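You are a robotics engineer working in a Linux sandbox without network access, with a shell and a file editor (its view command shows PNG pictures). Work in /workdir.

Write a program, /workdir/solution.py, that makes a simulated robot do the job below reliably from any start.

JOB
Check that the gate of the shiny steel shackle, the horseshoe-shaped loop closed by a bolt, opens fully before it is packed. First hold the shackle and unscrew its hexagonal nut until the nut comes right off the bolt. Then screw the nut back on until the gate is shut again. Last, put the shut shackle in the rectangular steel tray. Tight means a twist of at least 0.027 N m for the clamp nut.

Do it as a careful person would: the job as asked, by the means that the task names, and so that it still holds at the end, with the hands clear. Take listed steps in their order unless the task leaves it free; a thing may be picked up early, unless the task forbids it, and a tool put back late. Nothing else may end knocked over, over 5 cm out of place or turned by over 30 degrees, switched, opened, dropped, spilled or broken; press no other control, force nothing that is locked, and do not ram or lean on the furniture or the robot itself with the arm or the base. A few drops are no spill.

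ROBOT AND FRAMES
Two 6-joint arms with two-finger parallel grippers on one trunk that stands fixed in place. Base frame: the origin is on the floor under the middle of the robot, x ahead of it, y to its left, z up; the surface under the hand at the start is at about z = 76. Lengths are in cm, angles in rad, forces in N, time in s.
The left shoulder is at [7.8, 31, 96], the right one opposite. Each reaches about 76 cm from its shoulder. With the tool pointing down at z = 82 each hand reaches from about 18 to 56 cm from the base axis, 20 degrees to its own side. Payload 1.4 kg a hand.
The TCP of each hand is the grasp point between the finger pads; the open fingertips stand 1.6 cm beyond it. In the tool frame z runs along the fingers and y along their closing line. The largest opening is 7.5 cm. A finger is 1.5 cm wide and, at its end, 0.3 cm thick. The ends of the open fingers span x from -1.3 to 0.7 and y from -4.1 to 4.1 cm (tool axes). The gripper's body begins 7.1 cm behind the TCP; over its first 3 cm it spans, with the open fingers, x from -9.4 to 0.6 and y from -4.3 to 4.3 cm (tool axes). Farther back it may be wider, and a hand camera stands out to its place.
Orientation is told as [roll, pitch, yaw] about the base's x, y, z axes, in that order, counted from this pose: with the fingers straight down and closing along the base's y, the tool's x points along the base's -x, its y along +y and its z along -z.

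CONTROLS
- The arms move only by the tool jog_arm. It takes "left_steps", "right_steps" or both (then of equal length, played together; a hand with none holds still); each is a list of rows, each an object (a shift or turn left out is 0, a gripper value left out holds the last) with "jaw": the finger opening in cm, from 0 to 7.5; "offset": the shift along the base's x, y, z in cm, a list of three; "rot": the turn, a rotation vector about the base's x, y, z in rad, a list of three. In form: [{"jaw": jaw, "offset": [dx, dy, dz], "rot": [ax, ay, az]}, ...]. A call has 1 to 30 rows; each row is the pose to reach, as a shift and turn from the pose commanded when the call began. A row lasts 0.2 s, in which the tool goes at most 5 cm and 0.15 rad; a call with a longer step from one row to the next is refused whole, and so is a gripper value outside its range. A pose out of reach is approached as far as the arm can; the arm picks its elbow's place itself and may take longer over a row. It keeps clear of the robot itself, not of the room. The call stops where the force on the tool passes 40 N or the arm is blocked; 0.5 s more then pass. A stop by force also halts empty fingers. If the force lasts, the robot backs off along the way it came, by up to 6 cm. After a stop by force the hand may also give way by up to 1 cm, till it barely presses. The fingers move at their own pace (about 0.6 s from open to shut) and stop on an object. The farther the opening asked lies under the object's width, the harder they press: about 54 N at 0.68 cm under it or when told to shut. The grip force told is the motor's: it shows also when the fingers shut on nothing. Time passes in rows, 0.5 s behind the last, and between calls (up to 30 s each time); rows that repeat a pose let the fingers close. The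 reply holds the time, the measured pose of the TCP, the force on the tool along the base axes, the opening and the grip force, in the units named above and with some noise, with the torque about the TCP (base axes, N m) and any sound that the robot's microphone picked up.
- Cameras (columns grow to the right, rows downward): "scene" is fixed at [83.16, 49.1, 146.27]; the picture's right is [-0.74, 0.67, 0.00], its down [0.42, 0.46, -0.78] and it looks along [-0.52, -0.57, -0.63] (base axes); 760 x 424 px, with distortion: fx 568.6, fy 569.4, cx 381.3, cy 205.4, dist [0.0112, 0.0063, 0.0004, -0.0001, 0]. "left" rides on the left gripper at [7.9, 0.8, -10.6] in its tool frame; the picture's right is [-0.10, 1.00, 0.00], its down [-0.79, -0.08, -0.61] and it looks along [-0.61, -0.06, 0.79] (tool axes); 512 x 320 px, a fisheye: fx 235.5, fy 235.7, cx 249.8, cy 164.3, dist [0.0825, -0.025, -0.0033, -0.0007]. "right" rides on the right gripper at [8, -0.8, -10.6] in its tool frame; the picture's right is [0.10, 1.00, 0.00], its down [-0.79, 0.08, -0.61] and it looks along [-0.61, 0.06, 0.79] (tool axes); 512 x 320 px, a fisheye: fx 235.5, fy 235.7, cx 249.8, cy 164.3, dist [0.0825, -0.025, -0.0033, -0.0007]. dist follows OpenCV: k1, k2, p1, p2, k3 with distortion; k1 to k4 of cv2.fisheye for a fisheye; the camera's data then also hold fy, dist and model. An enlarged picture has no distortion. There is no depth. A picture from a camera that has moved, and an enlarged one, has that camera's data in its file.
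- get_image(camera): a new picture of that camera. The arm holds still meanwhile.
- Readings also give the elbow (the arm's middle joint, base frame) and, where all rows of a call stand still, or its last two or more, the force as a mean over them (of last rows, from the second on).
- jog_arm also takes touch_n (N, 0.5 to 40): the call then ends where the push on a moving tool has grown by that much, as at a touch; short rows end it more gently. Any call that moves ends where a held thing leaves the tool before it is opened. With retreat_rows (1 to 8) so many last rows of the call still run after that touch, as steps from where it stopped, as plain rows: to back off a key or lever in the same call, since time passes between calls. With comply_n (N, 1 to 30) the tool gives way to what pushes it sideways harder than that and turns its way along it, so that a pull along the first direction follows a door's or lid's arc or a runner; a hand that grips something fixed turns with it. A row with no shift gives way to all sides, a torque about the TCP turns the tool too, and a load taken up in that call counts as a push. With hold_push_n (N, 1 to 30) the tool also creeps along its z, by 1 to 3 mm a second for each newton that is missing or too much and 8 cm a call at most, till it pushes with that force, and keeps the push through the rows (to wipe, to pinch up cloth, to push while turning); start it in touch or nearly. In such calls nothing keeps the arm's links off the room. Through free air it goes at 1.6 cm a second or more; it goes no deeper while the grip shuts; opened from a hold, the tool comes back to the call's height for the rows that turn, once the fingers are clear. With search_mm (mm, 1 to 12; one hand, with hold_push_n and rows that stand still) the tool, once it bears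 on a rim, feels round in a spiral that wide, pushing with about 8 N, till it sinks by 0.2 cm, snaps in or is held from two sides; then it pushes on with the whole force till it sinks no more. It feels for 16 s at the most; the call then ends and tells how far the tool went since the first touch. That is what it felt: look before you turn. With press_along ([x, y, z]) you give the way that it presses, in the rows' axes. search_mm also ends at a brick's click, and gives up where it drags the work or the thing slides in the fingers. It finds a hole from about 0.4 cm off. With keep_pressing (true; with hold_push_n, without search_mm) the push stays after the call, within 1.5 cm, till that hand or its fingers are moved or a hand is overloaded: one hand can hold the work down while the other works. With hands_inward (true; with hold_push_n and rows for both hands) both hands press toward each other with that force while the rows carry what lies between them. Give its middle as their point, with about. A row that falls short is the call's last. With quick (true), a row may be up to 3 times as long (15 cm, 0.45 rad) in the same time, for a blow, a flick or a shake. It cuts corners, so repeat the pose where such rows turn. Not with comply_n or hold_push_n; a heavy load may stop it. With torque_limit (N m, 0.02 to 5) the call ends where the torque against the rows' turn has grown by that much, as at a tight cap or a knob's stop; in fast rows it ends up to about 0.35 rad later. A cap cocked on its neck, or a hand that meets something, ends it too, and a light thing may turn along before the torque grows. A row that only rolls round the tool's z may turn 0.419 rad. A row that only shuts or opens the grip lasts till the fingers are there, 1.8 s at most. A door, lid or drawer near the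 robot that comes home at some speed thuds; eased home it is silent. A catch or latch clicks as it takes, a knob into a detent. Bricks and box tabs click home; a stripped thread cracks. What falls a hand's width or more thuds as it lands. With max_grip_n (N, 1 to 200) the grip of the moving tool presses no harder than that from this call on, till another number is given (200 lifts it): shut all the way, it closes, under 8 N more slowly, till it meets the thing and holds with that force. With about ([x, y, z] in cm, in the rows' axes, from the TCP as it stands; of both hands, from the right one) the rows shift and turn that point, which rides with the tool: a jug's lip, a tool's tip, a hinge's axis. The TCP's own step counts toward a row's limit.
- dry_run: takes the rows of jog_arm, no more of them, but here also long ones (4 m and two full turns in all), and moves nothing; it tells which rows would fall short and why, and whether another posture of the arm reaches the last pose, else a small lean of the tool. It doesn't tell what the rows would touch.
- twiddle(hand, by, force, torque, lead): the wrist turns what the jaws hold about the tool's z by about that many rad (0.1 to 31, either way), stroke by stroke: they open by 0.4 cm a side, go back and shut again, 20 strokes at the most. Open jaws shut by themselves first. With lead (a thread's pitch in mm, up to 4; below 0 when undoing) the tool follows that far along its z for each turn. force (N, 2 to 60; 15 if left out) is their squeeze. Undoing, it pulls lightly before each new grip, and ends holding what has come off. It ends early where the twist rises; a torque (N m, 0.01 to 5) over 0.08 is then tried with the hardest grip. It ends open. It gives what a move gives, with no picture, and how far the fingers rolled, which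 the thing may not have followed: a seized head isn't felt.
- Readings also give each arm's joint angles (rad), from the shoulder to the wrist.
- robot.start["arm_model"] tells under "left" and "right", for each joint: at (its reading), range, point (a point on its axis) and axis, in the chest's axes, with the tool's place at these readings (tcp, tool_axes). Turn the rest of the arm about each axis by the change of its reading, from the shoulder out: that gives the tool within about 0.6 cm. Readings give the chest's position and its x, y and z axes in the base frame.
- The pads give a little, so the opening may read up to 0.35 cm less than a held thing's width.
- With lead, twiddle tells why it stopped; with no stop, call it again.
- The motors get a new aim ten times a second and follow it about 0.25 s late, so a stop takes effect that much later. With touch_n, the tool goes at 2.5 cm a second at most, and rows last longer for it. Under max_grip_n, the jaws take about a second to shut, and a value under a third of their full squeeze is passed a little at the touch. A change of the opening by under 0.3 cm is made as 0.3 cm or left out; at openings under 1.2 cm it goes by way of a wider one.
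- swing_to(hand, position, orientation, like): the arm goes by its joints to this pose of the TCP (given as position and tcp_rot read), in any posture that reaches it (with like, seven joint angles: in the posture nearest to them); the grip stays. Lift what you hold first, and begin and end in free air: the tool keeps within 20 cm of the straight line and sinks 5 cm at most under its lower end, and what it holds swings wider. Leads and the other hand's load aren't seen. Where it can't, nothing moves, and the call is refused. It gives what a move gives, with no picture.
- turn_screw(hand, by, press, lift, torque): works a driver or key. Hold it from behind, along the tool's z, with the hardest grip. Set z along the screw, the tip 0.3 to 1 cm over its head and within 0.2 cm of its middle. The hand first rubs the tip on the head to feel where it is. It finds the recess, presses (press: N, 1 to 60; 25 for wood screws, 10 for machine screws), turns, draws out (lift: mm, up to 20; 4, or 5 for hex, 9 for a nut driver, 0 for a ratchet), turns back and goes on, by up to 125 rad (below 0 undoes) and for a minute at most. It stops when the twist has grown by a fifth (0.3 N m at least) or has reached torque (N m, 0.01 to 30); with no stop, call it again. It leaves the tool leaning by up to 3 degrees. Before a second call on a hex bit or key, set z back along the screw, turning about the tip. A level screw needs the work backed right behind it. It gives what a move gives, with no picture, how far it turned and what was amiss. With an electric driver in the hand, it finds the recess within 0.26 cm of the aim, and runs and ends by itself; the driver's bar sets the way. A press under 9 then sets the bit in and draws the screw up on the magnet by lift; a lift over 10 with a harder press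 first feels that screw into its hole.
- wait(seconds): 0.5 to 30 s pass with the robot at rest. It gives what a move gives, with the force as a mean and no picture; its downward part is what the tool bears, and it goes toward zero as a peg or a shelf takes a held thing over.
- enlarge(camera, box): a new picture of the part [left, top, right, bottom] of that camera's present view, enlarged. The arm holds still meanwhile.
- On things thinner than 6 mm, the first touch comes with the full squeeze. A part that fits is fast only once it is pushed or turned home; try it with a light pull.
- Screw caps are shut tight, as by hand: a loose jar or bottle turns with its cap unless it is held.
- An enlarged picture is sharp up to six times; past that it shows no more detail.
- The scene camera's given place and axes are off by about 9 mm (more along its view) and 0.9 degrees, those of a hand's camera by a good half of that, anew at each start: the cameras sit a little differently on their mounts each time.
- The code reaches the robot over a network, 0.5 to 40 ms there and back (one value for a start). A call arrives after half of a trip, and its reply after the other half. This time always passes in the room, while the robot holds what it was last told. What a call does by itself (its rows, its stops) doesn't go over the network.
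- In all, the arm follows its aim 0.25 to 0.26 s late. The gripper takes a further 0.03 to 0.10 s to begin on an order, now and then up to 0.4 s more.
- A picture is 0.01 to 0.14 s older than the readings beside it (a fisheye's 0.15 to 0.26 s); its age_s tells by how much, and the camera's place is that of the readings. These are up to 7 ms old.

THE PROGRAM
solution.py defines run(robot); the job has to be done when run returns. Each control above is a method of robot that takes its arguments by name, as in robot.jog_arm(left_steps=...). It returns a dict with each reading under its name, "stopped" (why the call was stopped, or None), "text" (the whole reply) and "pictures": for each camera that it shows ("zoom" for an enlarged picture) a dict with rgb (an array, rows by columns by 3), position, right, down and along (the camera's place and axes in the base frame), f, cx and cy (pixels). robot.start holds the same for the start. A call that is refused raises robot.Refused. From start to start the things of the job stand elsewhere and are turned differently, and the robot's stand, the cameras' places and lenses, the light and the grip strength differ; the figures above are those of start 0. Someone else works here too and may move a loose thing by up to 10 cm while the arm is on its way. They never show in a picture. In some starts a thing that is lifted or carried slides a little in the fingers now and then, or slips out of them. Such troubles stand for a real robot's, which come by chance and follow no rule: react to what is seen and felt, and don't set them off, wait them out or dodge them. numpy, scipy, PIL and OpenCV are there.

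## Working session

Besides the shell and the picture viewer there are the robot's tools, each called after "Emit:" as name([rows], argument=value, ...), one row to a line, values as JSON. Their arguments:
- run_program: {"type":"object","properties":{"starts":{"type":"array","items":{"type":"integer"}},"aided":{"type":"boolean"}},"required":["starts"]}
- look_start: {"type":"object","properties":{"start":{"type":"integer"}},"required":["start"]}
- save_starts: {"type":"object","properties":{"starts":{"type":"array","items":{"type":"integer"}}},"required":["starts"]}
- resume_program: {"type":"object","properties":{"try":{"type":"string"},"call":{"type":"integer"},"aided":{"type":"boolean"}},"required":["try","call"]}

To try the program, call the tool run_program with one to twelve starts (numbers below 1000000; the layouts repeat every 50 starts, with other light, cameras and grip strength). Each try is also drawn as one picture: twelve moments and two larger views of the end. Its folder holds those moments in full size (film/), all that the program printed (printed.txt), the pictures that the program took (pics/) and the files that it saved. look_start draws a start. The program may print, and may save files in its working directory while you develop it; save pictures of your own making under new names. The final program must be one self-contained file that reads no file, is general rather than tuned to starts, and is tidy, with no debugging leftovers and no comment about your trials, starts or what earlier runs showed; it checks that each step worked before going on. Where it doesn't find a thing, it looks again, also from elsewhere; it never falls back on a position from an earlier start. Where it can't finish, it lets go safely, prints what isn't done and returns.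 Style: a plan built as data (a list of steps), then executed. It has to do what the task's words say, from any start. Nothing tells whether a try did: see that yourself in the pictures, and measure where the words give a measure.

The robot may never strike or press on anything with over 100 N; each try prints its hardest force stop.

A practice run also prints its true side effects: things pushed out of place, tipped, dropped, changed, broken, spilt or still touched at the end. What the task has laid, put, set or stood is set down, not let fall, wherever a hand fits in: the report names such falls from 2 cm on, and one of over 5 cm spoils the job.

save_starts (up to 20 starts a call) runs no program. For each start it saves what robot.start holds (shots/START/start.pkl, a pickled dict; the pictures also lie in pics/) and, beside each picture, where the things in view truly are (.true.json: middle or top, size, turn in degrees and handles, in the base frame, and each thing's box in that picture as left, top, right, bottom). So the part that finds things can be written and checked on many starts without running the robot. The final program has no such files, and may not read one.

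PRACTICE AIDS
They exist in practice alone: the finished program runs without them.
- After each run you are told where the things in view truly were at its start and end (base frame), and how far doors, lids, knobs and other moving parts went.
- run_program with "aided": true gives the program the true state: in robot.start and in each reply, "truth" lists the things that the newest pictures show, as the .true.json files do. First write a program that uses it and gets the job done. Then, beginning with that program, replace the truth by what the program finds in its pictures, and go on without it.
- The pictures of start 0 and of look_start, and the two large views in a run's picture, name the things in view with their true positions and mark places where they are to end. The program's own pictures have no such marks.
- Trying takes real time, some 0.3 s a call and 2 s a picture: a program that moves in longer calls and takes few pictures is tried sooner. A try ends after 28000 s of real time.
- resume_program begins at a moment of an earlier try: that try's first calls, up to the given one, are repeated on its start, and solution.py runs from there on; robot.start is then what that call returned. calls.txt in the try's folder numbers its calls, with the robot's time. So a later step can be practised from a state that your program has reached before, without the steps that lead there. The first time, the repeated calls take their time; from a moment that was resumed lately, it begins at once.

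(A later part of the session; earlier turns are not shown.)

```bash
cd /workdir; sed -n 1,460p solution.py
```

```text
"""Checks that the gate of a steel shackle opens, shuts it again and lays the shackle in its tray.

One hand holds the shackle by its ring. The other unscrews the nut, takes it right off, sets it
on again and screws it tight. The arms' readings are too coarse for that, so the hands are guided
by fitting edge models of the shackle and the nut to the pictures of their own cameras.

The steps are listed in PLAN, at the end. Lengths are in cm, angles in rad; poses are 4 x 4 matrices.
"""
from collections import Counter, namedtuple
from contextlib import suppress
from copy import copy
from functools import cached_property
from itertools import filterfalse, product

import cv2
import numpy as np
from numpy.linalg import inv, norm
from scipy.spatial.transform import Rotation


class Setback(Exception):
    """A step did not come out as it should; the plan takes stock and tries again."""


# ----------------------------------------------------------------------------------------------
# Poses
# ----------------------------------------------------------------------------------------------

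def pose(shift=(0, 0, 0), turn=(0, 0, 0)):
    """The pose with this position and this rotation (a rotation vector or a matrix)."""
    turn = np.asarray(turn, float)
    T = np.eye(4)
    T[:3, :3] = cv2.Rodrigues(turn)[0] if turn.ndim == 1 else Rotation.from_matrix(turn).as_matrix()
    T[:3, 3] = shift
    return T


def shifted(x=0, y=0, z=0):
    return pose((x, y, z))


def turned(x=0, y=0, z=0):
    return pose(turn=(x, y, z))


def parts_of(T):
    """Position and rotation vector of a pose, as six numbers."""
    return np.r_[T[:3, 3], Rotation.from_matrix(T[:3, :3]).as_rotvec()]


def apply(T, points):
    return np.asarray(points, float) @ T[:3, :3].T + T[:3, 3]


def unit(v):
    return v / (norm(v, axis=-1, keepdims=True) + 1e-12)


def heading(v):
    return np.arctan2(v[1], v[0])


FINGERS_DOWN = turned(y=np.pi)
OVERTURNED = turned(x=np.pi)


# ----------------------------------------------------------------------------------------------
# Shapes
# ----------------------------------------------------------------------------------------------

def loft(rings, closed=False):
    """Corners and outward faces of the solid through these rings: capped, or closed on itself."""
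    corners, n, count = np.vstack(rings), len(rings[0]), len(rings)
    faces = [[k * n + i, k * n + (i + 1) % n, (k + 1) % count * n + (i + 1) % n, (k + 1) % count * n + i]
             for k in range(count if closed else count - 1) for i in range(n)]
    if not closed:
        faces += [list(range(n))[::-1], list(range(len(corners) - n, len(corners)))]
    volume = sum(np.linalg.det(corners[[f[0], f[i], f[i + 1]]]) for f in faces for i in range(1, len(f) - 1))
    return corners, [f if volume > 0 else f[::-1] for f in faces]


def lathe(profile, sides, closed=False):
    """A solid about the y axis from (radius, y) pairs."""
    a = np.arange(sides) * 2 * np.pi / sides
    return loft([np.c_[r * np.cos(a), np.full(sides, y), r * np.sin(a)] for r, y in profile], closed)


def hidden(points, eye, triangles):
    """Which points lie behind one of the triangles, seen from the eye."""
    a, b, c = (triangles - eye).transpose(1, 0, 2)
    normal = np.cross(b - a, c - a)
    depth = (normal * a).sum(1)
    a, b, c, normal, depth = (v[depth < 0] for v in (a, b, c, normal, depth))
    ray = points - eye - .06 * unit(points - eye)
    inside = (ray @ np.cross(a, b).T < 0) & (ray @ np.cross(b, c).T < 0) & (ray @ np.cross(c, a).T < 0)
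    return (inside & (ray @ normal.T < depth)).any(1)


class Shape:
    """A group of solids that can tell which of its edges show from a viewpoint."""

    def __init__(self, solids, spacing=.2):
        corners, faces = [], []
        for solid_corners, solid_faces in solids:
            faces += [[i + len(corners) for i in f] for f in solid_faces]
            corners += list(solid_corners)
        self.spacing = spacing
        self.corners = V = np.array(corners)
        self.normals = unit(np.array([np.cross(V[f], np.roll(V[f], -1, 0)).sum(0) for f in faces]))
        self.triangles = V[np.array([[f[0], f[i], f[i + 1]] for f in faces for i in range(1, len(f) - 1)])]
        face_of = {(f[i - 1], f[i]): k for k, f in enumerate(faces) for i in range(len(f))}
        self.edges = np.array([[i, j, k, face_of[j, i]] for (i, j), k in face_of.items() if i < j])
        self.sharp = (self.normals[self.edges[:, 2]] * self.normals[self.edges[:, 3]]).sum(1) < np.cos(.72)

    def behind(self, screen):
        """The same shape with a screen that moves along with it."""
        screened = copy(self)
        screened.triangles = np.concatenate([self.triangles, screen])
        return screened

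    def outline(self, eye, screens=(), thinning=1):
        """Points on the visible silhouettes and creases, and the edges' directions there."""
        V, E = self.corners, self.edges
        first, second = (((eye - V[E[:, 0]]) * self.normals[E[:, k]]).sum(1) > 0 for k in (2, 3))
        E = E[(first != second) | (self.sharp & first)]
        counts = np.round(norm(V[E[:, 1]] - V[E[:, 0]], axis=1) / (self.spacing * thinning) + .1).astype(int)
        along = np.concatenate([(np.arange(n) + .5) / max(n, 1) for n in counts])[:, None]
        E = np.repeat(E, counts, 0)
        runs = V[E[:, 1]] - V[E[:, 0]]
        points = V[E[:, 0]] + along * runs
        seen = ~hidden(points, eye, np.concatenate([self.triangles, *screens]))
        return points[seen], unit(runs[seen])


def shackle_solids():
    """Band, spacer, bolt and bolt head. The origin is on the bolt, midway between the ears;
    x points to the ring and y to the bolt's head."""
    outer = [(-1.207, 2.11), (-.013, 2.12), (2.278, 1.766), (3.221, 1.876), (4.082, 2.554),
             (5.194, 2.857), (6.34, 2.695), (7.343, 2.087), (8.006, 1.138), (8.243, 0)]
    inner = [(-1.201, 1.775), (-.019, 1.786), (2.246, 1.435), (3.352, 1.567), (4.228, 2.258),
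             (5.216, 2.526), (6.232, 2.384), (7.111, 1.846), (7.702, 1.009), (7.909, 0)]
    outer, inner = (half + [(x, -y) for x, y in half[-2::-1]] for half in (outer, inner))
    h = 1.104
    return [loft([np.array([[*o, h], [*i, h], [*i, -h], [*o, -h]]) for o, i in zip(outer, inner)]),
            lathe([(1.474, -1.724), (1.598, -1.6), (1.598, 1.6), (1.474, 1.724)], 32),
            lathe([(.336, -3.709), (.439, -3.606), (.439, -2.1)], 20),
            lathe([(.842, 2.183), (.842, 2.702)], 6)]


def tray_solids():
    """The origin is the middle of the tray's underside; x runs along it."""
    def ring(inset, z, radius=1.2):
        angles = np.array([k * np.pi / 2 + a for k in range(4) for a in np.linspace(1e-3, np.pi / 2 - 1e-3, 4)])
        way = np.c_[np.cos(angles), np.sin(angles)]
        return np.c_[np.sign(way) * (TRAY_SIZE[:2] / 2 - radius) + way * (radius - inset), np.full(len(way), z)]
    return [loft([ring(0, 0), ring(0, TRAY_SIZE[2]), ring(.25, TRAY_SIZE[2]), ring(.25, TRAY_FLOOR)])]


def gripper_screen(opening, margin=.08):
    """Triangles, in the tool frame, round all that the fingers and the gripper's body hide."""
    front, pad = .65 + margin, opening / 2 - margin
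    solids = [loft([np.array([[front, side * pad, z], [front, side * (pad + thick + 2 * margin), z],
                              [back - margin, side * (pad + thick + 2 * margin), z], [back - margin, side * pad, z]])
                    for z, back, thick in [(1.55 + margin, -.44, .27), (-1.25, -2.95, .77), (-7.1, -8.3, 3.2)]])
              for side in (1, -1)]
    solids.append(loft([np.array([[.6, 4.3, z], [.6, -4.3, z], [-9.4, -4.3, z], [-9.4, 4.3, z]]) for z in (-7.1, -10)]))
    return Shape(solids).triangles


def finger_outline(opening, spacing):
    """Points and directions of the finger edges that a hand's own camera sees, in the tool frame."""
    chain = np.array([(.64, 2.39, -5.08), (.64, .765, -1.25), (.65, .27, 1.56), (.6, 0, 1.51),
                      (-.44, 0, 1.5), (-1.71, 0, .09), (-5.48, .26, -4.04)]) + [0, opening / 2, 0]
    points, runs = [], []
    for side in (1, -1):
        for a, b in zip(chain[:-1] * [1, side, 1], chain[1:] * [1, side, 1]):
            n = max(2, int(norm(b - a) / spacing))
            points += [a + (k + .5) / n * (b - a) for k in range(n)]
            runs += [unit(b - a) * side] * n
    return np.array(points), np.array(runs)


BENCH = 76.
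TRAY_SIZE = np.array([26., 18., 4.])
TRAY_FLOOR = .3
RING_MIDDLE = 5.19                      # x of the ring's widest place
SHACKLE_MIDDLE = (3.3, 0, 0)
LYING = shifted(z=1.6) @ turned(y=.06)  # the shackle at rest, from the surface under its bolt
PITCH = .15
NUT_SEATED = -2.62                      # y of the nut's middle: against the ear,
NUT_AT_THREAD = -3.5                    # where the thread begins to hold,
NUT_AT_TIP = -4.05                      # and against the end of the bolt

SHACKLE = Shape(shackle_solids())
NUT = Shape([lathe([(.866, -.345), (.866, .345), (.481, .345), (.481, -.345)], 6, closed=True)], .07)
TRAY = Shape(tray_solids(), .6)


# ----------------------------------------------------------------------------------------------
# Pictures and model fitting
# ----------------------------------------------------------------------------------------------

def sample(image, pixels):
    pixels = pixels.astype(np.float32)
    return cv2.remap(image, pixels[..., 0], pixels[..., 1], cv2.INTER_LINEAR, borderMode=cv2.BORDER_REPLICATE)


def edge_field(gray, blur):
    """Edge directions as doubled angles, so that it doesn't matter which side is the brighter."""
    gx, gy = cv2.Sobel(gray, -1, 1, 0) / 8, cv2.Sobel(gray, -1, 0, 1) / 8
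    strength = gx * gx + gy * gy + .03 ** 2
    return cv2.GaussianBlur(np.dstack([(gx * gx - gy * gy) / strength, 2 * gx * gy / strength]), (0, 0), blur)


def line_field(gray):
    """The same for thin bright lines, such as the rim of a band of steel."""
    gray = cv2.GaussianBlur(gray, (0, 0), 1)
    xx, yy, xy = (-cv2.Sobel(gray, -1, *order) / 4 for order in ((2, 0), (0, 2), (1, 1)))
    slant = np.hypot(xx - yy, 2 * xy) + 1e-6
    strength = np.clip(xx + yy, 0, slant)
    return cv2.GaussianBlur(np.dstack([xx - yy, 2 * xy]) * (strength / (strength + .02) / slant)[..., None], (0, 0), .6)


def doubled(normals):
    a, b = normals.T
    return np.c_[a * a - b * b, 2 * a * b].astype(np.float32)


class Picture:
    """A picture with its lens, its camera's pose and what screens its view."""

    def __init__(self, data, camera, screens=()):
        self.data, self.rgb, self.camera, self.screens = data, data['rgb'], camera, screens
        self.size = np.array(self.rgb.shape[1::-1])

    @cached_property
    def smooth(self):
        return cv2.GaussianBlur(self.rgb.astype(np.float32), (0, 0), .8)

    @cached_property
    def gray(self):
        return np.log(self.smooth + 40).mean(2)

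    @cached_property
    def gradient(self):
        return np.dstack([cv2.Sobel(self.gray, -1, 1, 0), cv2.Sobel(self.gray, -1, 0, 1)]) / 8

    @cached_property
    def coarse_edges(self):
        return edge_field(cv2.resize(self.gray, None, fx=.5, fy=.5, interpolation=cv2.INTER_AREA), 1.2)

    def project(self, T, points):
        """Pixels of points that are given in the frame T."""
        x, y, z = np.moveaxis(apply(inv(self.camera) @ T, points), -1, 0)
        lens, k = self.data, self.data.get('dist')
        if lens.get('model') == 'fisheye':
            r = np.hypot(x, y) + 1e-12
            angle = np.arctan2(r, z)
            a = np.minimum(angle * angle, 2)
            scale = angle * (1 + a * (k[0] + a * (k[1] + a * (k[2] + a * k[3])))) / r
            x, y = x * scale, y * scale
        else:
            x, y = x / np.maximum(z, .1), y / np.maximum(z, .1)
            if k is not None:
                a = np.minimum(x * x + y * y, 1)
                scale = 1 + a * (k[0] + a * (k[1] + a * k[4]))
                x, y = x * scale, y * scale
        return np.stack([lens['f'] * x + lens['cx'], lens.get('fy', lens['f']) * y + lens['cy']], -1)

    def shows(self, pixels, border=3):
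        return ((pixels > border) & (pixels < self.size - 1 - border)).all(-1)

    def outline(self, shape, T, thinning=1):
        """The edge points of a shape at T that this camera has a free view of."""
        back = inv(T)
        return shape.outline(apply(back, self.camera[:3, 3]), [apply(back, s) for s in self.screens], thinning)

    def trace(self, T, points, runs):
        """Pixels of edge points, and the edges' normals in the picture."""
        pixels = self.project(T, points)
        return pixels, unit(self.project(T, points + .01 * runs) - pixels)[:, ::-1] * [1, -1]

    def edge_match(self, pixels, normals):
        """From 0 to 1: how clearly each pixel lies on an edge with that normal."""
        gradient = sample(self.gradient, pixels)
        across, whole = (gradient * normals).sum(-1) ** 2, (gradient * gradient).sum(-1)
        return np.maximum(4 * across - 3 * whole, 0) / (whole + .02 ** 2)

    def share_shown(self, shape, T):
        """The share of the whole outline of a shape at T that shows as an edge."""
        pixels, normals = self.trace(T, *self.outline(shape, T))
        if not len(pixels):
            return 0
        matches = self.edge_match(pixels + np.multiply.outer((-1, 0, 1), normals), normals).max(0)
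        return matches @ self.shows(pixels) / len(shape.outline(apply(inv(T), self.camera[:3, 3]))[0])

    def nearest_edges(self, pixels, normals, reach):
        """How far along its normal each pixel is from an edge, and how far that can be trusted."""
        steps = np.arange(-reach - 2, reach + 3)
        lines = pixels[:, None] + steps[:, None] * normals[:, None]
        aside = normals[:, None, ::-1] * [-2, 2]
        colours = sum(sample(self.smooth, lines + k * aside) for k in (-1, 0, 1)) / 3
        change = (colours[:, 2:] - colours[:, :-2]) / 2
        strength = np.sqrt(change.mean(2) ** 2 + 4 * change.var(2))
        before, here, after, steps = strength[:, :-2], strength[:, 1:-1], strength[:, 2:], steps[2:-2]
        merit = ((here >= before) & (here > after)) * here / (here + 6) * np.exp(-(steps / reach) ** 2)
        best = np.arange(len(pixels)), merit.argmax(1)
        a, b, c = before[best], here[best], after[best]
        offsets = steps[best[1]] + np.clip(.5 * (a - c) / np.minimum(a - 2 * b + c, -1e-6), -.5, .5)
        return offsets, (merit[best] > 0) * b * b / (b * b + 9) * self.shows(pixels)


Fit = namedtuple('Fit', 'score pose')


def best_of(fits):
    return max(fits, key=lambda fit: fit.score, default=Fit(0, None))


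def refine(pictures, outline, T, freedom, reaches):
    """Moves the pose T till outline(picture, T) lies on the pictures' edges.

    freedom tells how far T may be off along and about its own axes; reaches are the search
    widths of the rounds, in pixels. The score is the share of the outline that found an edge."""
    first, stiffness = T, 1 / np.asarray(freedom, float) ** 2
    nudges = [pose(e[:3], e[3:]) for e in 1e-4 * np.eye(6)]
    for reach in reaches:
        found, in_view = [], 0
        for picture in pictures:
            points, runs = outline(picture, T)
            if len(points) > 5:
                pixels, normals = picture.trace(T, points, runs)
                slopes = [((picture.project(T @ n, points) - pixels) * normals).sum(1) / 1e-4 for n in nudges]
                found.append(np.column_stack([*slopes, *picture.nearest_edges(pixels, normals, reach)]))
                in_view += picture.shows(pixels).sum()
        if not found:
            return Fit(0, T)
        found = np.vstack(found)
        slopes, offsets, trust = found[:, :6], found[:, 6], found[:, 7]
        move, spread = np.zeros(6), max(reach / 2, 1.4)
        pull = stiffness * parts_of(inv(first) @ T)
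        for width in (1.5, .75, .75, .75, .75, .75):
            weights = trust / (1 + ((offsets - slopes @ move) / (spread * width)) ** 2) ** 2 / spread ** 2
            weighted = slopes.T * weights
            move = np.linalg.solve(weighted @ slopes + np.diag(stiffness), weighted @ offsets - pull)
        T = T @ pose(move[:3], move[3:])
    return Fit((trust * np.exp(-.5 * (offsets - slopes @ move) ** 2)).sum() / max(in_view, .7 * len(found)), T)


def fit_shape(pictures, shape, T, freedom, reaches):
    return refine(pictures, lambda picture, at: picture.outline(shape, at), T, freedom, reaches)


def slide(picture, shape, T, reach):
    """Shifts a shape across an enlarged picture, by up to reach pixels, to where it matches best."""
    pixels, normals = picture.trace(T, *picture.outline(shape, T, 1.5))
    seen = picture.shows(pixels)
    if not seen.any():
        return Fit(0, T)
    r = reach // 2
    field = np.pad(picture.coarse_edges, ((r, r), (r, r), (0, 0)))
    votes = sum(field[v:v + 2 * r + 1, u:u + 2 * r + 1] * way
                for (u, v), way in zip((pixels[seen] / 2 + .25).astype(int), doubled(normals[seen]))).sum(2)
    dv, du = 2 * (np.array(np.unravel_index(votes.argmax(), votes.shape)) - r)
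    middle = pixels.mean(0) - [picture.data['cx'], picture.data['cy']]
    was, now = (unit(np.r_[p, picture.data['f']]) for p in (middle, middle + [du, dv]))
    return Fit(votes.max() / len(pixels), picture.camera @ pose(turn=np.cross(was, now)) @ inv(picture.camera) @ T)


def search(picture, shape, guesses, reach, keep, freedom=(2, 2, 2, .2, .2, .2), either_way=False):
    """The best fit of a shape near any of the guessed poses, whose distance may be off too."""
    eye, slid = picture.camera[:3, 3], []
    for T in guesses:
        for farther in np.array([-1, 0, 1]) * reach / 1800:
            slid.append(slide(picture, shape, pose((T[:3, 3] - eye) * farther) @ T, reach))
    slid.sort(key=lambda fit: -fit.score)
    reaches = (16, 12, 9, 7, 5, 4, 3, 3)
    fits = [fit_shape([picture], shape, fit.pose, freedom, reaches) for fit in slid[:keep]]
    if either_way:
        fits.append(fit_shape([picture], shape, best_of(fits).pose @ OVERTURNED, freedom, reaches))
    return best_of(fits)


def scan_nut(pictures, T, shifts):
    """The best match of the nut among all its turns about its axis and these shifts in the frame T."""
    fits = []
    for turn in np.arange(16) * np.pi / 48:
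        matches = [np.zeros((len(shifts), 1))]
        for picture in pictures:
            points, runs = (apply(turned(y=turn), v) for v in picture.outline(NUT, T @ turned(y=turn), 2))
            if len(points):
                pixels = picture.project(T, points + shifts[:, None])
                matches.append(picture.edge_match(pixels, picture.trace(T, points, runs)[1]))
        scores = np.hstack(matches).mean(1)
        fits.append(Fit(scores.max(), T @ pose(shifts[scores.argmax()], (0, turn, 0))))
    return best_of(fits)


def from_above(picture, cell, height):
    """A grid of points this high over the bench, their shades in the picture, and which of them it shows."""
    grid = np.dstack(np.meshgrid(np.arange(10, 90, cell), np.arange(-55, 55, cell), BENCH + height))
    pixels = picture.project(np.eye(4), grid)
    return grid, sample(picture.gray, pixels), picture.shows(pixels)[..., None]


def peaks(grid, merit, count, apart):
    """The indices of the best points of a grid that lie at least so far apart."""
    for _ in range(count):
        at = np.unravel_index(merit.argmax(), merit.shape)
        merit = np.where(norm(grid - grid[at], axis=2) < apart, -np.inf, merit)
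        yield at


def find_lumps(picture, count):
    """Level frames where a small thing stands out on the bench: edges of all directions, with few around."""
    def blurred(image, width):
        return cv2.GaussianBlur(image, (0, 0), width / .3)
    grid, shades, shown = from_above(picture, .3, 1.5)
    field = edge_field(shades / 2, .1) * shown
    mixed = blurred(norm(field, axis=2), 2) - norm(blurred(field, 2), axis=2)
    return [shifted(*grid[at][:2], BENCH) for at in peaks(grid, blurred(mixed, 2) - blurred(mixed, 6), count, 7)]


def find_rims(picture, count, cell=.35):
    """The poses on the bench at which the tray's rim would best match the picture."""
    points, runs = TRAY.outline(np.array([.1, .1, 1e3]), thinning=cell / TRAY.spacing)
    points, runs = (v[points[:, 2] > TRAY_SIZE[2] - .1] for v in (points, runs))
    grid, shades, shown = from_above(picture, cell, TRAY_SIZE[2])
    field = (edge_field(shades, 1) + 3 * line_field(shades)) * shown
    half = int(norm(TRAY_SIZE) / 2 / cell) + 2
    turns, votes = [turned(z=k * np.pi / 60) for k in range(60)], []
    for turn in turns:
        u, v = (np.round(apply(turn, points)[:, :2] / cell).astype(int) + half).T
        kernel = np.zeros((2 * half + 1, 2 * half + 1, 2), np.float32)
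        np.add.at(kernel, (v, u), -doubled(apply(turn, runs)[:, :2]))
        votes.append(sum(cv2.filter2D(field[..., k], -1, kernel[..., k], borderType=cv2.BORDER_CONSTANT)
                         for k in (0, 1)))
    best_turn = np.argmax(votes, 0)
    return [shifted(*grid[at][:2], BENCH) @ turns[best_turn[at]] for at in peaks(grid, np.max(votes, 0), count, 2)]


def fit_mount(pictures, openings):
    """A hand camera's true pose in the tool frame, from pictures of its own fingers.

    The pictures' cameras are given in the tool frame."""
    opening_of = dict(zip(pictures, openings))
    shift = np.zeros(3)
    for step, n in ((.25, 7), (.12, 3), (.05, 3)):
        grid = step * np.mgrid[-n:n + 1, -n:n + 1, -5:6].reshape(3, -1).T * [1, 1, 1.8]
        shifts, contrast = shift + grid @ pictures[0].camera[:3, :3].T, 0
        for picture in pictures:
            points, runs = finger_outline(opening_of[picture], .25)
            shade = np.log(np.clip(cv2.GaussianBlur(picture.smooth.mean(2), (0, 0), 1.3), 25, 110))
            aside = picture.trace(np.eye(4), points, runs)[1] * max(1.5, step * picture.data['f'] / 13)
            pixels = picture.project(np.eye(4), points + shifts[:, None])
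            contrast = contrast + (sample(shade, pixels + aside) - sample(shade, pixels - aside)).mean(1)
        shift = shifts[np.abs(contrast).argmax()]
    fit = refine(pictures, lambda picture, _: finger_outline(opening_of[picture], .12), pose(shift),
                 (.5, .5, .5, .01, .01, .01), (8, 6, 4, 3, 3, 2))
    return Fit(fit.score, inv(fit.pose) @ pictures[0].camera)
```

```bash
cd /workdir; sed -n 461,900p solution.py
```

```text
# ----------------------------------------------------------------------------------------------
# The robot
# ----------------------------------------------------------------------------------------------

WIDE_OPEN = 7.5


class Link:
    """Passes calls on to the robot and keeps its newest readings."""

    def __init__(self, robot):
        self.robot, self.readings = robot, dict(robot.start)

    def call(self, control, **arguments):
        try:
            reply = getattr(self.robot, control)(**arguments)
        except self.robot.Refused as refusal:
            raise Setback(f'{control} was refused ({refusal})') from refusal
        self.readings.update(reply)
        return reply


class Camera:
    """The scene camera, or the camera on an arm's hand."""

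    def __init__(self, link, name, arm=None):
        self.link, self.name, self.arm = link, name, arm
        self.lens = link.robot.start['pictures'][name]
        told = pose(self.lens['position'], np.column_stack([self.lens[axis] for axis in ('right', 'down', 'along')]))
        self.mount = inv(arm.tool) @ told if arm else told
        self.offset = np.zeros(2)  # from where it shows things on the bench to where the hands meet them

    def placed(self, data):
        if not self.arm:
            return Picture(data, self.mount)
        return Picture(data, self.arm.tool @ self.mount, [apply(self.arm.tool, gripper_screen(self.arm.opening))])

    def on_bench(self, T, height):
        """The pose of a far thing that shows at T and lies this high over the bench."""
        ray = (T - self.placed(self.lens).camera)[:3, 3]
        return shifted(*self.offset) @ pose(ray * (BENCH + height - T[2, 3]) / ray[2]) @ T

    def learn_offset(self, known, shown, limit):
        """Corrects the offset by a sighting of a thing whose pose is known, and returns the correction.

        An error over the limit is put down to the thing having been moved."""
        error = np.zeros(2) if shown is None else (known - shown)[:2, 3]
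        error *= norm(error) < limit
        self.offset += error
        return shifted(*error)

    def overview(self):
        return self.placed(self.link.call('get_image', camera=self.name)['pictures'][self.name])

    def close_up(self, T, points, margin):
        """An enlarged picture of these points of the frame T, with a margin (a share of their span)."""
        whole = self.placed(self.lens)
        pixels = whole.project(T, points)
        low, high = pixels.min(0), pixels.max(0)
        half = np.clip((high - low).max() * (.5 + margin), 20, whole.size[1] / 2)
        middle = np.clip((low + high) / 2, half, whole.size - half)
        box = [round(v) for v in (*(middle - half), *(middle + half))]
        return self.placed(self.link.call('enlarge', camera=self.name, box=box)['pictures']['zoom'])


class Chain:
    """The kinematics of one arm."""

    JOINTS = [0, 1, 3, 4, 5, 6]  # those of the seven readings that belong to joints that turn

    def __init__(self, start, side):
        model, chest = start['arm_model'][side], np.array(start['chest position'])
        self.rest, self.limits, points, axes = (np.array(model[key])[self.JOINTS]
                                                for key in ('at', 'range', 'point', 'axis'))
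        self.points, self.axes = points + chest, unit(axes)
        self.tool = pose(model['tcp'] + chest, np.transpose(model['tool_axes']))
        self.shoulder = self.points[0]

    def forward(self, angles):
        """The tool's pose and its Jacobian."""
        T, points, axes = np.eye(4), [], []
        for point, axis, angle in zip(self.points, self.axes, angles - self.rest):
            points.append(apply(T, point))
            axes.append(T[:3, :3] @ axis)
            T = T @ pose(point, axis * angle) @ pose(-point)
        T = T @ self.tool
        return T, np.hstack([np.cross(axes, T[:3, 3] - points), axes]).T

    def solve(self, T, angles=None):
        """Joint angles for the pose T, near the given ones, and by how much they miss it."""
        if angles is None:
            angles = np.array([heading(T[:3, 3] - self.shoulder) * self.axes[0, 2], .6, 1.4, .5, 1.57, 0])
        weights = np.array([1, 1, 1, 20, 20, 20])
        for _ in range(60):
            at, jacobian = self.forward(angles)
            miss = weights * np.r_[T[:3, 3] - at[:3, 3], cv2.Rodrigues(T[:3, :3] @ at[:3, :3].T)[0].ravel()]
            if norm(miss) < .005:
                break
            jacobian = weights[:, None] * jacobian
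            change = np.linalg.solve(jacobian.T @ jacobian + .5 * np.eye(6), jacobian.T @ miss)
            angles = np.clip(angles + change * .4 / max(np.abs(change).max(), .4), *self.limits.T)
        return angles, norm(miss)

    def outward(self, T, distance):
        """The pose T, shifted level and straight away from the shoulder."""
        return pose(distance * unit((T[:3, 3] - self.shoulder) * [1, 1, 0])) @ T

    def shortfall(self, T):
        """0 if the pose can be taken with some reach to spare, else about the distance that is lacking."""
        return round(self.solve(self.outward(T, 1.2))[1], 1)

    def within_reach(self, T):
        """The pose T, drawn toward the shoulder as far as needed."""
        nearer = (self.outward(T, -distance) for distance in range(16))
        return next(filterfalse(self.shortfall, nearer), T)


class Arm:
    """An arm whose commands allow for the sag and the friction of its soft joints."""

    FRICTION = np.array([.0034, .011, .005, .005, .0055, .0048])  # how far each joint trails its command

    def __init__(self, link, side):
        self.link, self.side, self.sign = link, side, 1 if side == 'left' else -1
        self.chain = Chain(link.robot.start, side)
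        self.camera = Camera(link, side, self)
        self.sag, self.command = np.zeros(6), self.angles

    def reading(self, name):
        return self.link.readings[f'{self.side}_{name}']

    @property
    def tool(self):
        turn = Rotation.from_euler('xyz', self.reading('tcp_rot')).as_matrix()
        return pose(self.reading('position'), turn) @ FINGERS_DOWN

    @property
    def opening(self):
        return self.reading('grip_width')

    @property
    def angles(self):
        return self.chain.solve(self.tool, np.array(self.reading('joint angles'))[Chain.JOINTS])[0]

    def holds(self, widths):
        return widths[0] < self.opening < widths[1]

    def jog(self, rows, **options):
        return self.link.call('jog_arm', **{f'{self.side}_steps': rows}, **options)

    def open(self, opening):
        self.jog([dict(jaw=opening)] * 2)

    def let_go(self):
        """Opens only a little, so that fingers that are inside the ring don't take it along."""
        self.open(min(self.opening + 1.6, WIDE_OPEN))

    def grip(self, force):
        self.jog([dict(jaw=0)] * 2, max_grip_n=force)

    def follow(self, poses, touching=False, **options):
        """Goes through the poses, a row each. Tells whether a torque limit ended the move.

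        The sag is learnt from every move that isn't touching anything."""
        angles, before, aims = self.angles, self.chain.forward(self.command)[0], []
        lead = np.clip(self.command - angles - self.sag, -self.FRICTION, self.FRICTION)
        for T in poses:
            last, angles = angles, self.chain.solve(T, angles)[0]
            if not aims or norm(angles - last) > 1e-5:
                lead = self.FRICTION * np.tanh((angles - last) / .0015)
            aim = self.chain.forward(angles + self.sag + lead)[0]
            aims.append(np.r_[(aim - before)[:3, 3], parts_of(aim @ inv(before))[3:]])
        run_up = min(int(max(norm(aims[0][:3]) / 4.5, norm(aims[0][3:]) / .13)), 3)
        aims[:1] = np.linspace(0, aims[0], run_up + 2)[1:]
        reply = self.jog([dict(offset=aim[:3].tolist(), rot=aim[3:].tolist()) for aim in aims], **options)
        stopped, fell_short = reply['stopped'], 'out of reach' in reply['text']
        if stopped or fell_short:
            self.command = self.angles + self.sag
        else:
            self.command = angles + self.sag + lead
            self.sag += 0 if touching else .6 * np.clip(angles - self.angles, -.02, .02)
        if stopped and 'torque' not in stopped:
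            raise Setback(f'the {self.side} arm was {stopped}')
        if fell_short and np.abs(angles - self.angles).max() > .15:
            raise Setback(f'the {self.side} arm fell short of its aim')
        return bool(stopped)

    def move(self, T, step=2., turn_step=.12, touching=False):
        """Goes to T in a straight line, turning the way that the joints allow, and comes to rest."""
        start, first = self.tool[:3, 3], self.angles
        last, miss = self.chain.solve(T, first if norm(parts_of(inv(T) @ self.tool)[3:]) < .5 else None)
        if miss > .5:
            raise Setback(f'the {self.side} arm cannot reach {T[:3, 3].round()}')
        swing = max(norm(self.chain.forward(angles)[1][3:] @ (last - first)) for angles in np.linspace(first, last, 4))
        count = int(max(norm(T[:3, 3] - start) / step, swing / turn_step, np.abs(last - first).max() / .12)) + 1
        poses = [pose(start + t * (T[:3, 3] - start), self.chain.forward(first + t * (last - first))[0][:3, :3])
                 for t in np.arange(1, count + 1) / count]
        poses += poses[-1:] * (count > 1)
        for k in range(0, len(poses), 27):
            self.follow(poses[k:k + 27], touching)

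    def settle(self, T, step=2., within=.08):
        """Goes to T and corrects till the readings agree with it."""
        for attempt in range(4):
            miss = parts_of(inv(T) @ self.tool)
            if norm(miss[:3]) < within + .04 * attempt and norm(miss[3:]) < .02:
                break
            self.move(T, step)

    def rise(self, height):
        if self.tool[2, 3] < height - 1:
            self.move(self.chain.within_reach(shifted(z=height - self.tool[2, 3]) @ self.tool), 1.2)

    def back_off(self, distance):
        self.move(self.tool @ shifted(z=-distance), .7, touching=True)

    def unfold(self):
        """Takes a hand that is drawn in close to the trunk out to where it has room to turn."""
        cramped = 25 - norm((self.tool[:3, 3] - self.chain.shoulder)[:2])
        if cramped > 3:
            self.move(self.chain.outward(self.tool, cramped))

    def lower(self, T):
        """Comes down toward T till something bears the hand or its load; tells how far over T that is."""
        for height in (8, 6.5, 5):
            self.move(self.chain.within_reach(shifted(z=height) @ T))
        for height in np.arange(4, -5, -.6):
            self.move(shifted(z=height) @ T, .3, touching=True)
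            if (over := (self.tool - T)[2, 3]) > height + 1.2:
                return over
        raise Setback(f'the {self.side} hand finds nothing to set its load on')


# ----------------------------------------------------------------------------------------------
# The job
# ----------------------------------------------------------------------------------------------

SURE = .5                    # a fit with this score needs no second look
LIKELY = .42                 # one with a lower score is not believed
CLEAR_HEIGHT = BENCH + 12    # a hand, with the shackle in it, passes over the tray
RING_WIDTHS = (4.8, 6.3)     # openings that tell what is held
NUT_WIDTHS = (1.25, 1.9)
FULL_GRIP, NUT_GRIP = 200, 30
ROUND_NUT = 3.2              # the opening with which the fingers pass freely over the nut
BEHIND_NUT = 1.7             # how far they draw back to be clear of it
NUT_AHEAD = .7               # how far beyond the grasp point the nut is gripped
SEAT_TORQUE = .08            # N m, three times what counts as tight
PARKED = (33, 38, 0, 0)      # x, y, heading and lean for the left hand; mirrored for the right
LOOKOUTS = [(36, 15, 0, 0), (46, 12, -.4, .35), (31, 32, -.9, -.1), (36, -3, -.8, .35), (48, 26, 0, .3)]
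LEANS = (.55, .65, .75, .85, .3, 0)  # a hand that leans back sees the bolt, and reaches farther

Bearing = namedtuple('Bearing', 'aside y roll')
Grasp = namedtuple('Grasp', 'arm turn tool')
Search = namedtuple('Search', 'margin reach keep changes')

# Ways to look for the shackle round a guess: the last is for one that has swung between the fingers.
CLOSE = Search(.07, 50, 2, [np.eye(4)])
WIDER = Search(.2, 110, 4, [pose(turn=.08 * tilt) for tilt in (np.zeros(3), *np.eye(3), *-np.eye(3))])
WIDEST = Search(.45, 170, 6, [pose(turn=tilt) for tilt in product((0, -.15, .15), repeat=3)])
SWUNG = Search(.2, 50, 8, [shifted(RING_MIDDLE) @ turned(y=y) @ turned(x=x, z=z) @ shifted(-RING_MIDDLE)
                           for y, x, z in product(np.arange(-12, 6) * .15, (0, -.2, .2), (0, -.2, .2))])


def high_pose(arm, x, y, turn, lean):
    return shifted(x, arm.sign * y, BENCH + 24) @ turned(z=arm.sign * turn) @ turned(y=-lean) @ FINGERS_DOWN


def ring_grasp(lean, turn=0):
    """The tool's pose across the ring, in the frame of an upright shackle."""
    return shifted(RING_MIDDLE) @ turned(z=turn) @ shifted(-.44, 0, .75) @ turned(y=-lean) @ FINGERS_DOWN


def suits_work(arm, held):
    """Whether a hand that holds the shackle like this has a good grip and can offer the nut to the other hand."""
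    ring, bolt = apply(held, [(RING_MIDDLE, 0, 0), (0, 0, 0)])
    return arm.sign * held[1, 1] > .96 and norm(ring - (0, 0, .7)) < 1.1 and bolt[0] > 0 and bolt[2] > -3.8


def slant(shackle):
    """How far the shackle is from lying flat."""
    return abs(shackle[2, 0] - LYING[2, 0])


def upright(shackle):
    """The shackle's frame with z upward, whichever way round it lies."""
    return shackle if shackle[2, 2] > 0 else shackle @ OVERTURNED


def inside_by(tray, points):
    """How far each point is within the tray's walls, seen from above."""
    return (TRAY_SIZE[:2] / 2 - np.abs(apply(inv(tray), points)[..., :2])).min(-1)


def find_shackle_near(camera, guess, searches, shape=SHACKLE, either_way=False):
    """The shackle's pose in a hand's camera; goes through the searches till one is sure of it."""
    fits = []
    for margin, reach, keep, changes in searches:
        picture = camera.close_up(guess, shape.corners, margin)
        fits.append(search(picture, shape, [guess @ change for change in changes], reach, keep, either_way=either_way))
        if best_of(fits).score > SURE:
            break
    if best_of(fits).score < LIKELY:
        raise Setback(f'the {camera.name} camera does not show the shackle where it should be')
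    return best_of(fits).pose


class Job:
    """The steps of the job, and what is known between them.

    The two arms' readings disagree by a centimetre or more, so each hand goes by its own camera."""

    def __init__(self, robot):
        link = Link(robot)
        self.arms = self.holder, self.turner = Arm(link, 'left'), Arm(link, 'right')
        self.scene = Camera(link, 'scene')
        self.facts = {'hands apart'}
        self.tray = None         # the tray's pose
        self.glimpses = {}       # where each camera last seemed to show the tray
        self.lying = None        # the shackle's pose while no hand holds it
        self.free_spot = None    # where it lay at first: clear bench to work over
        self.held = None         # the shackle in the holder's tool frame
        self.seen = None         # the shackle by the turner's readings
        self.between = None      # from the holder's readings to the turner's
        self.nut_y = NUT_SEATED  # the nut's place along the bolt
        self.nut_in_hand = None  # the nut's middle in the turner's tool frame, while it is off

    # Looking ----------------------------------------------------------------------------------

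    def look_round(self, spot, name):
        """What spot(camera) finds; the hands are moved about till some camera shows it."""
        free = [self.turner] if 'held' in self.facts else self.arms
        for camera in (self.scene, *(arm.camera for arm in free)):
            if (found := spot(camera)) is not None:
                return found
        if 'held' in self.facts:
            self.hold_aside()
        for lookout, arm in product(LOOKOUTS, free):
            if (found := spot(self.scene)) is None:
                with suppress(Setback):
                    self.stand_off(arm, lookout)
                found = spot(arm.camera)
                self.stand_off(arm, PARKED)
            if found is not None:
                return found
        raise Setback(f'no camera shows the {name}')

    def spot_tray(self, camera):
        """The tray's pose, if it shows clearly, or fairly well at a place that another look bears out."""
        picture = camera.overview()
        hints = [T for by, T in [(None, self.tray), *self.glimpses.items()] if by != camera.name and T is not None]
        guesses = find_rims(picture, 8) + [shifted(*-camera.offset) @ T for T in hints]
        tilt, reaches = (.08, (20, 14, 10, 8, 6, 4, 3, 2, 2)) if camera.arm else (.02, (10, 8, 6, 4, 3, 2, 2))
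        trays = [fit_shape([picture], TRAY, guess, (3, 3, 1.5, tilt, tilt, .1), reaches).pose for guess in guesses]
        fit = best_of(Fit(picture.share_shown(TRAY, tray), tray) for tray in trays)
        tray = self.glimpses[camera.name] = camera.on_bench(fit.pose, 0)
        borne_out = any(norm((tray - T)[:2, 3]) < 3 for T in hints)
        return tray if fit.score > (.52 if borne_out else .68) else None

    @staticmethod
    def spot_shackle(camera):
        """The pose of the lying shackle, if a close look at one of the things on the bench shows it."""
        tilt = .1 if camera.arm else .03
        for lump in find_lumps(camera.overview(), 5):
            picture = camera.close_up(lump, [(7, 0, 1), (-7, 0, 1), (0, 7, 1), (0, -7, 1)], .15)
            guesses = [lump @ turned(z=k * np.pi / 12) @ inv(pose(SHACKLE_MIDDLE)) @ LYING for k in range(24)]
            fit = search(picture, SHACKLE, guesses, 120, 5, (2, 2, 2, tilt, tilt, .2), either_way=True)
            if fit.score > SURE:
                return camera.on_bench(fit.pose, LYING[2, 3])
        return None

    def shackle_under(self, arm):
        """The pose of the lying shackle, as the hand that has come for it sees it."""
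        with suppress(Setback):
            return find_shackle_near(arm.camera, self.lying, (WIDER, WIDEST), either_way=True)
        if (found := self.spot_shackle(arm.camera)) is None:
            raise Setback('the shackle is no longer where it was')
        return found

    def check_hold(self):
        """Makes sure that the shackle is still held, and sees how it sits in the fingers."""
        self.feel_shackle()
        tool = self.holder.tool
        self.held = inv(tool) @ find_shackle_near(self.holder.camera, tool @ self.held, (CLOSE, SWUNG, WIDEST))

    def feel_shackle(self):
        if not self.holder.holds(RING_WIDTHS):
            raise Setback('the shackle is not between the fingers')

    def sight(self, searches=(CLOSE, WIDER)):
        """Sees where the shackle is for the turner."""
        self.feel_shackle()
        shape = SHACKLE.behind(apply(inv(self.held), gripper_screen(self.holder.opening)))
        told = self.holder.tool @ self.held
        self.seen = find_shackle_near(self.turner.camera, self.between @ told, searches, shape)
        if norm(parts_of(inv(told) @ self.seen) / np.repeat((7, .4), 3)) > 1:
            raise Setback('the two hands disagree on where the shackle is')
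        self.between = self.seen @ inv(told)

    def nut_pictures(self, y, arms):
        """Close-ups of the place y on the bolt's axis, in the shackle's frame."""
        fingers = apply(inv(self.seen) @ self.turner.tool, gripper_screen(self.turner.opening, .02))
        pictures = []
        for arm in arms:
            shackle = self.seen if arm is self.turner else arm.tool @ self.held
            picture = arm.camera.close_up(shackle @ shifted(y=y), NUT.corners, 1.2)
            pictures.append(Picture(picture.data, inv(shackle) @ picture.camera, [SHACKLE.triangles, fingers]))
        return pictures

    def read_nut(self, within=.3):
        """Sees where the nut is on the bolt, and returns how it is turned."""
        self.check_hold()
        for arm in (self.holder, self.turner):
            if arm is self.turner:
                self.sight()
            pictures = self.nut_pictures(self.nut_y, [arm])
            fit = scan_nut(pictures, shifted(y=self.nut_y), np.outer(np.arange(-within, within, .01), (0, 1, 0)))
            fit = fit_shape(pictures, NUT, fit.pose, (.01, .1, .01, .003, .2, .003), (5, 4, 3))
            if fit.score > .3:
                self.nut_y = fit.pose[1, 3]
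                return parts_of(fit.pose)[4]
        raise Setback('the nut does not show on the bolt')

    def read_loose_nut(self):
        """Sees, with both hands' cameras, where the nut sits in the turner's fingers."""
        self.feel_nut()
        self.check_hold()
        self.sight()
        hand = inv(self.seen) @ self.turner.tool
        guess = hand @ pose(self.nut_in_hand, (np.pi / 2, 0, 0))
        pictures = self.nut_pictures(guess[1, 3], self.arms)
        fit = scan_nut(pictures, guess, np.mgrid[-.45:.46:.05, -.45:.46:.05, -.15:.16:.05].reshape(3, -1).T)
        fit = fit_shape(pictures, NUT, fit.pose, (.3, .3, .3, .05, .1, .05), (8, 6, 4, 3, 3))
        if fit.score < .35:
            raise Setback('the nut does not show between the fingers')
        self.nut_in_hand = apply(inv(hand), fit.pose[:3, 3])

    def feel_nut(self):
        if not self.turner.holds(NUT_WIDTHS):
```

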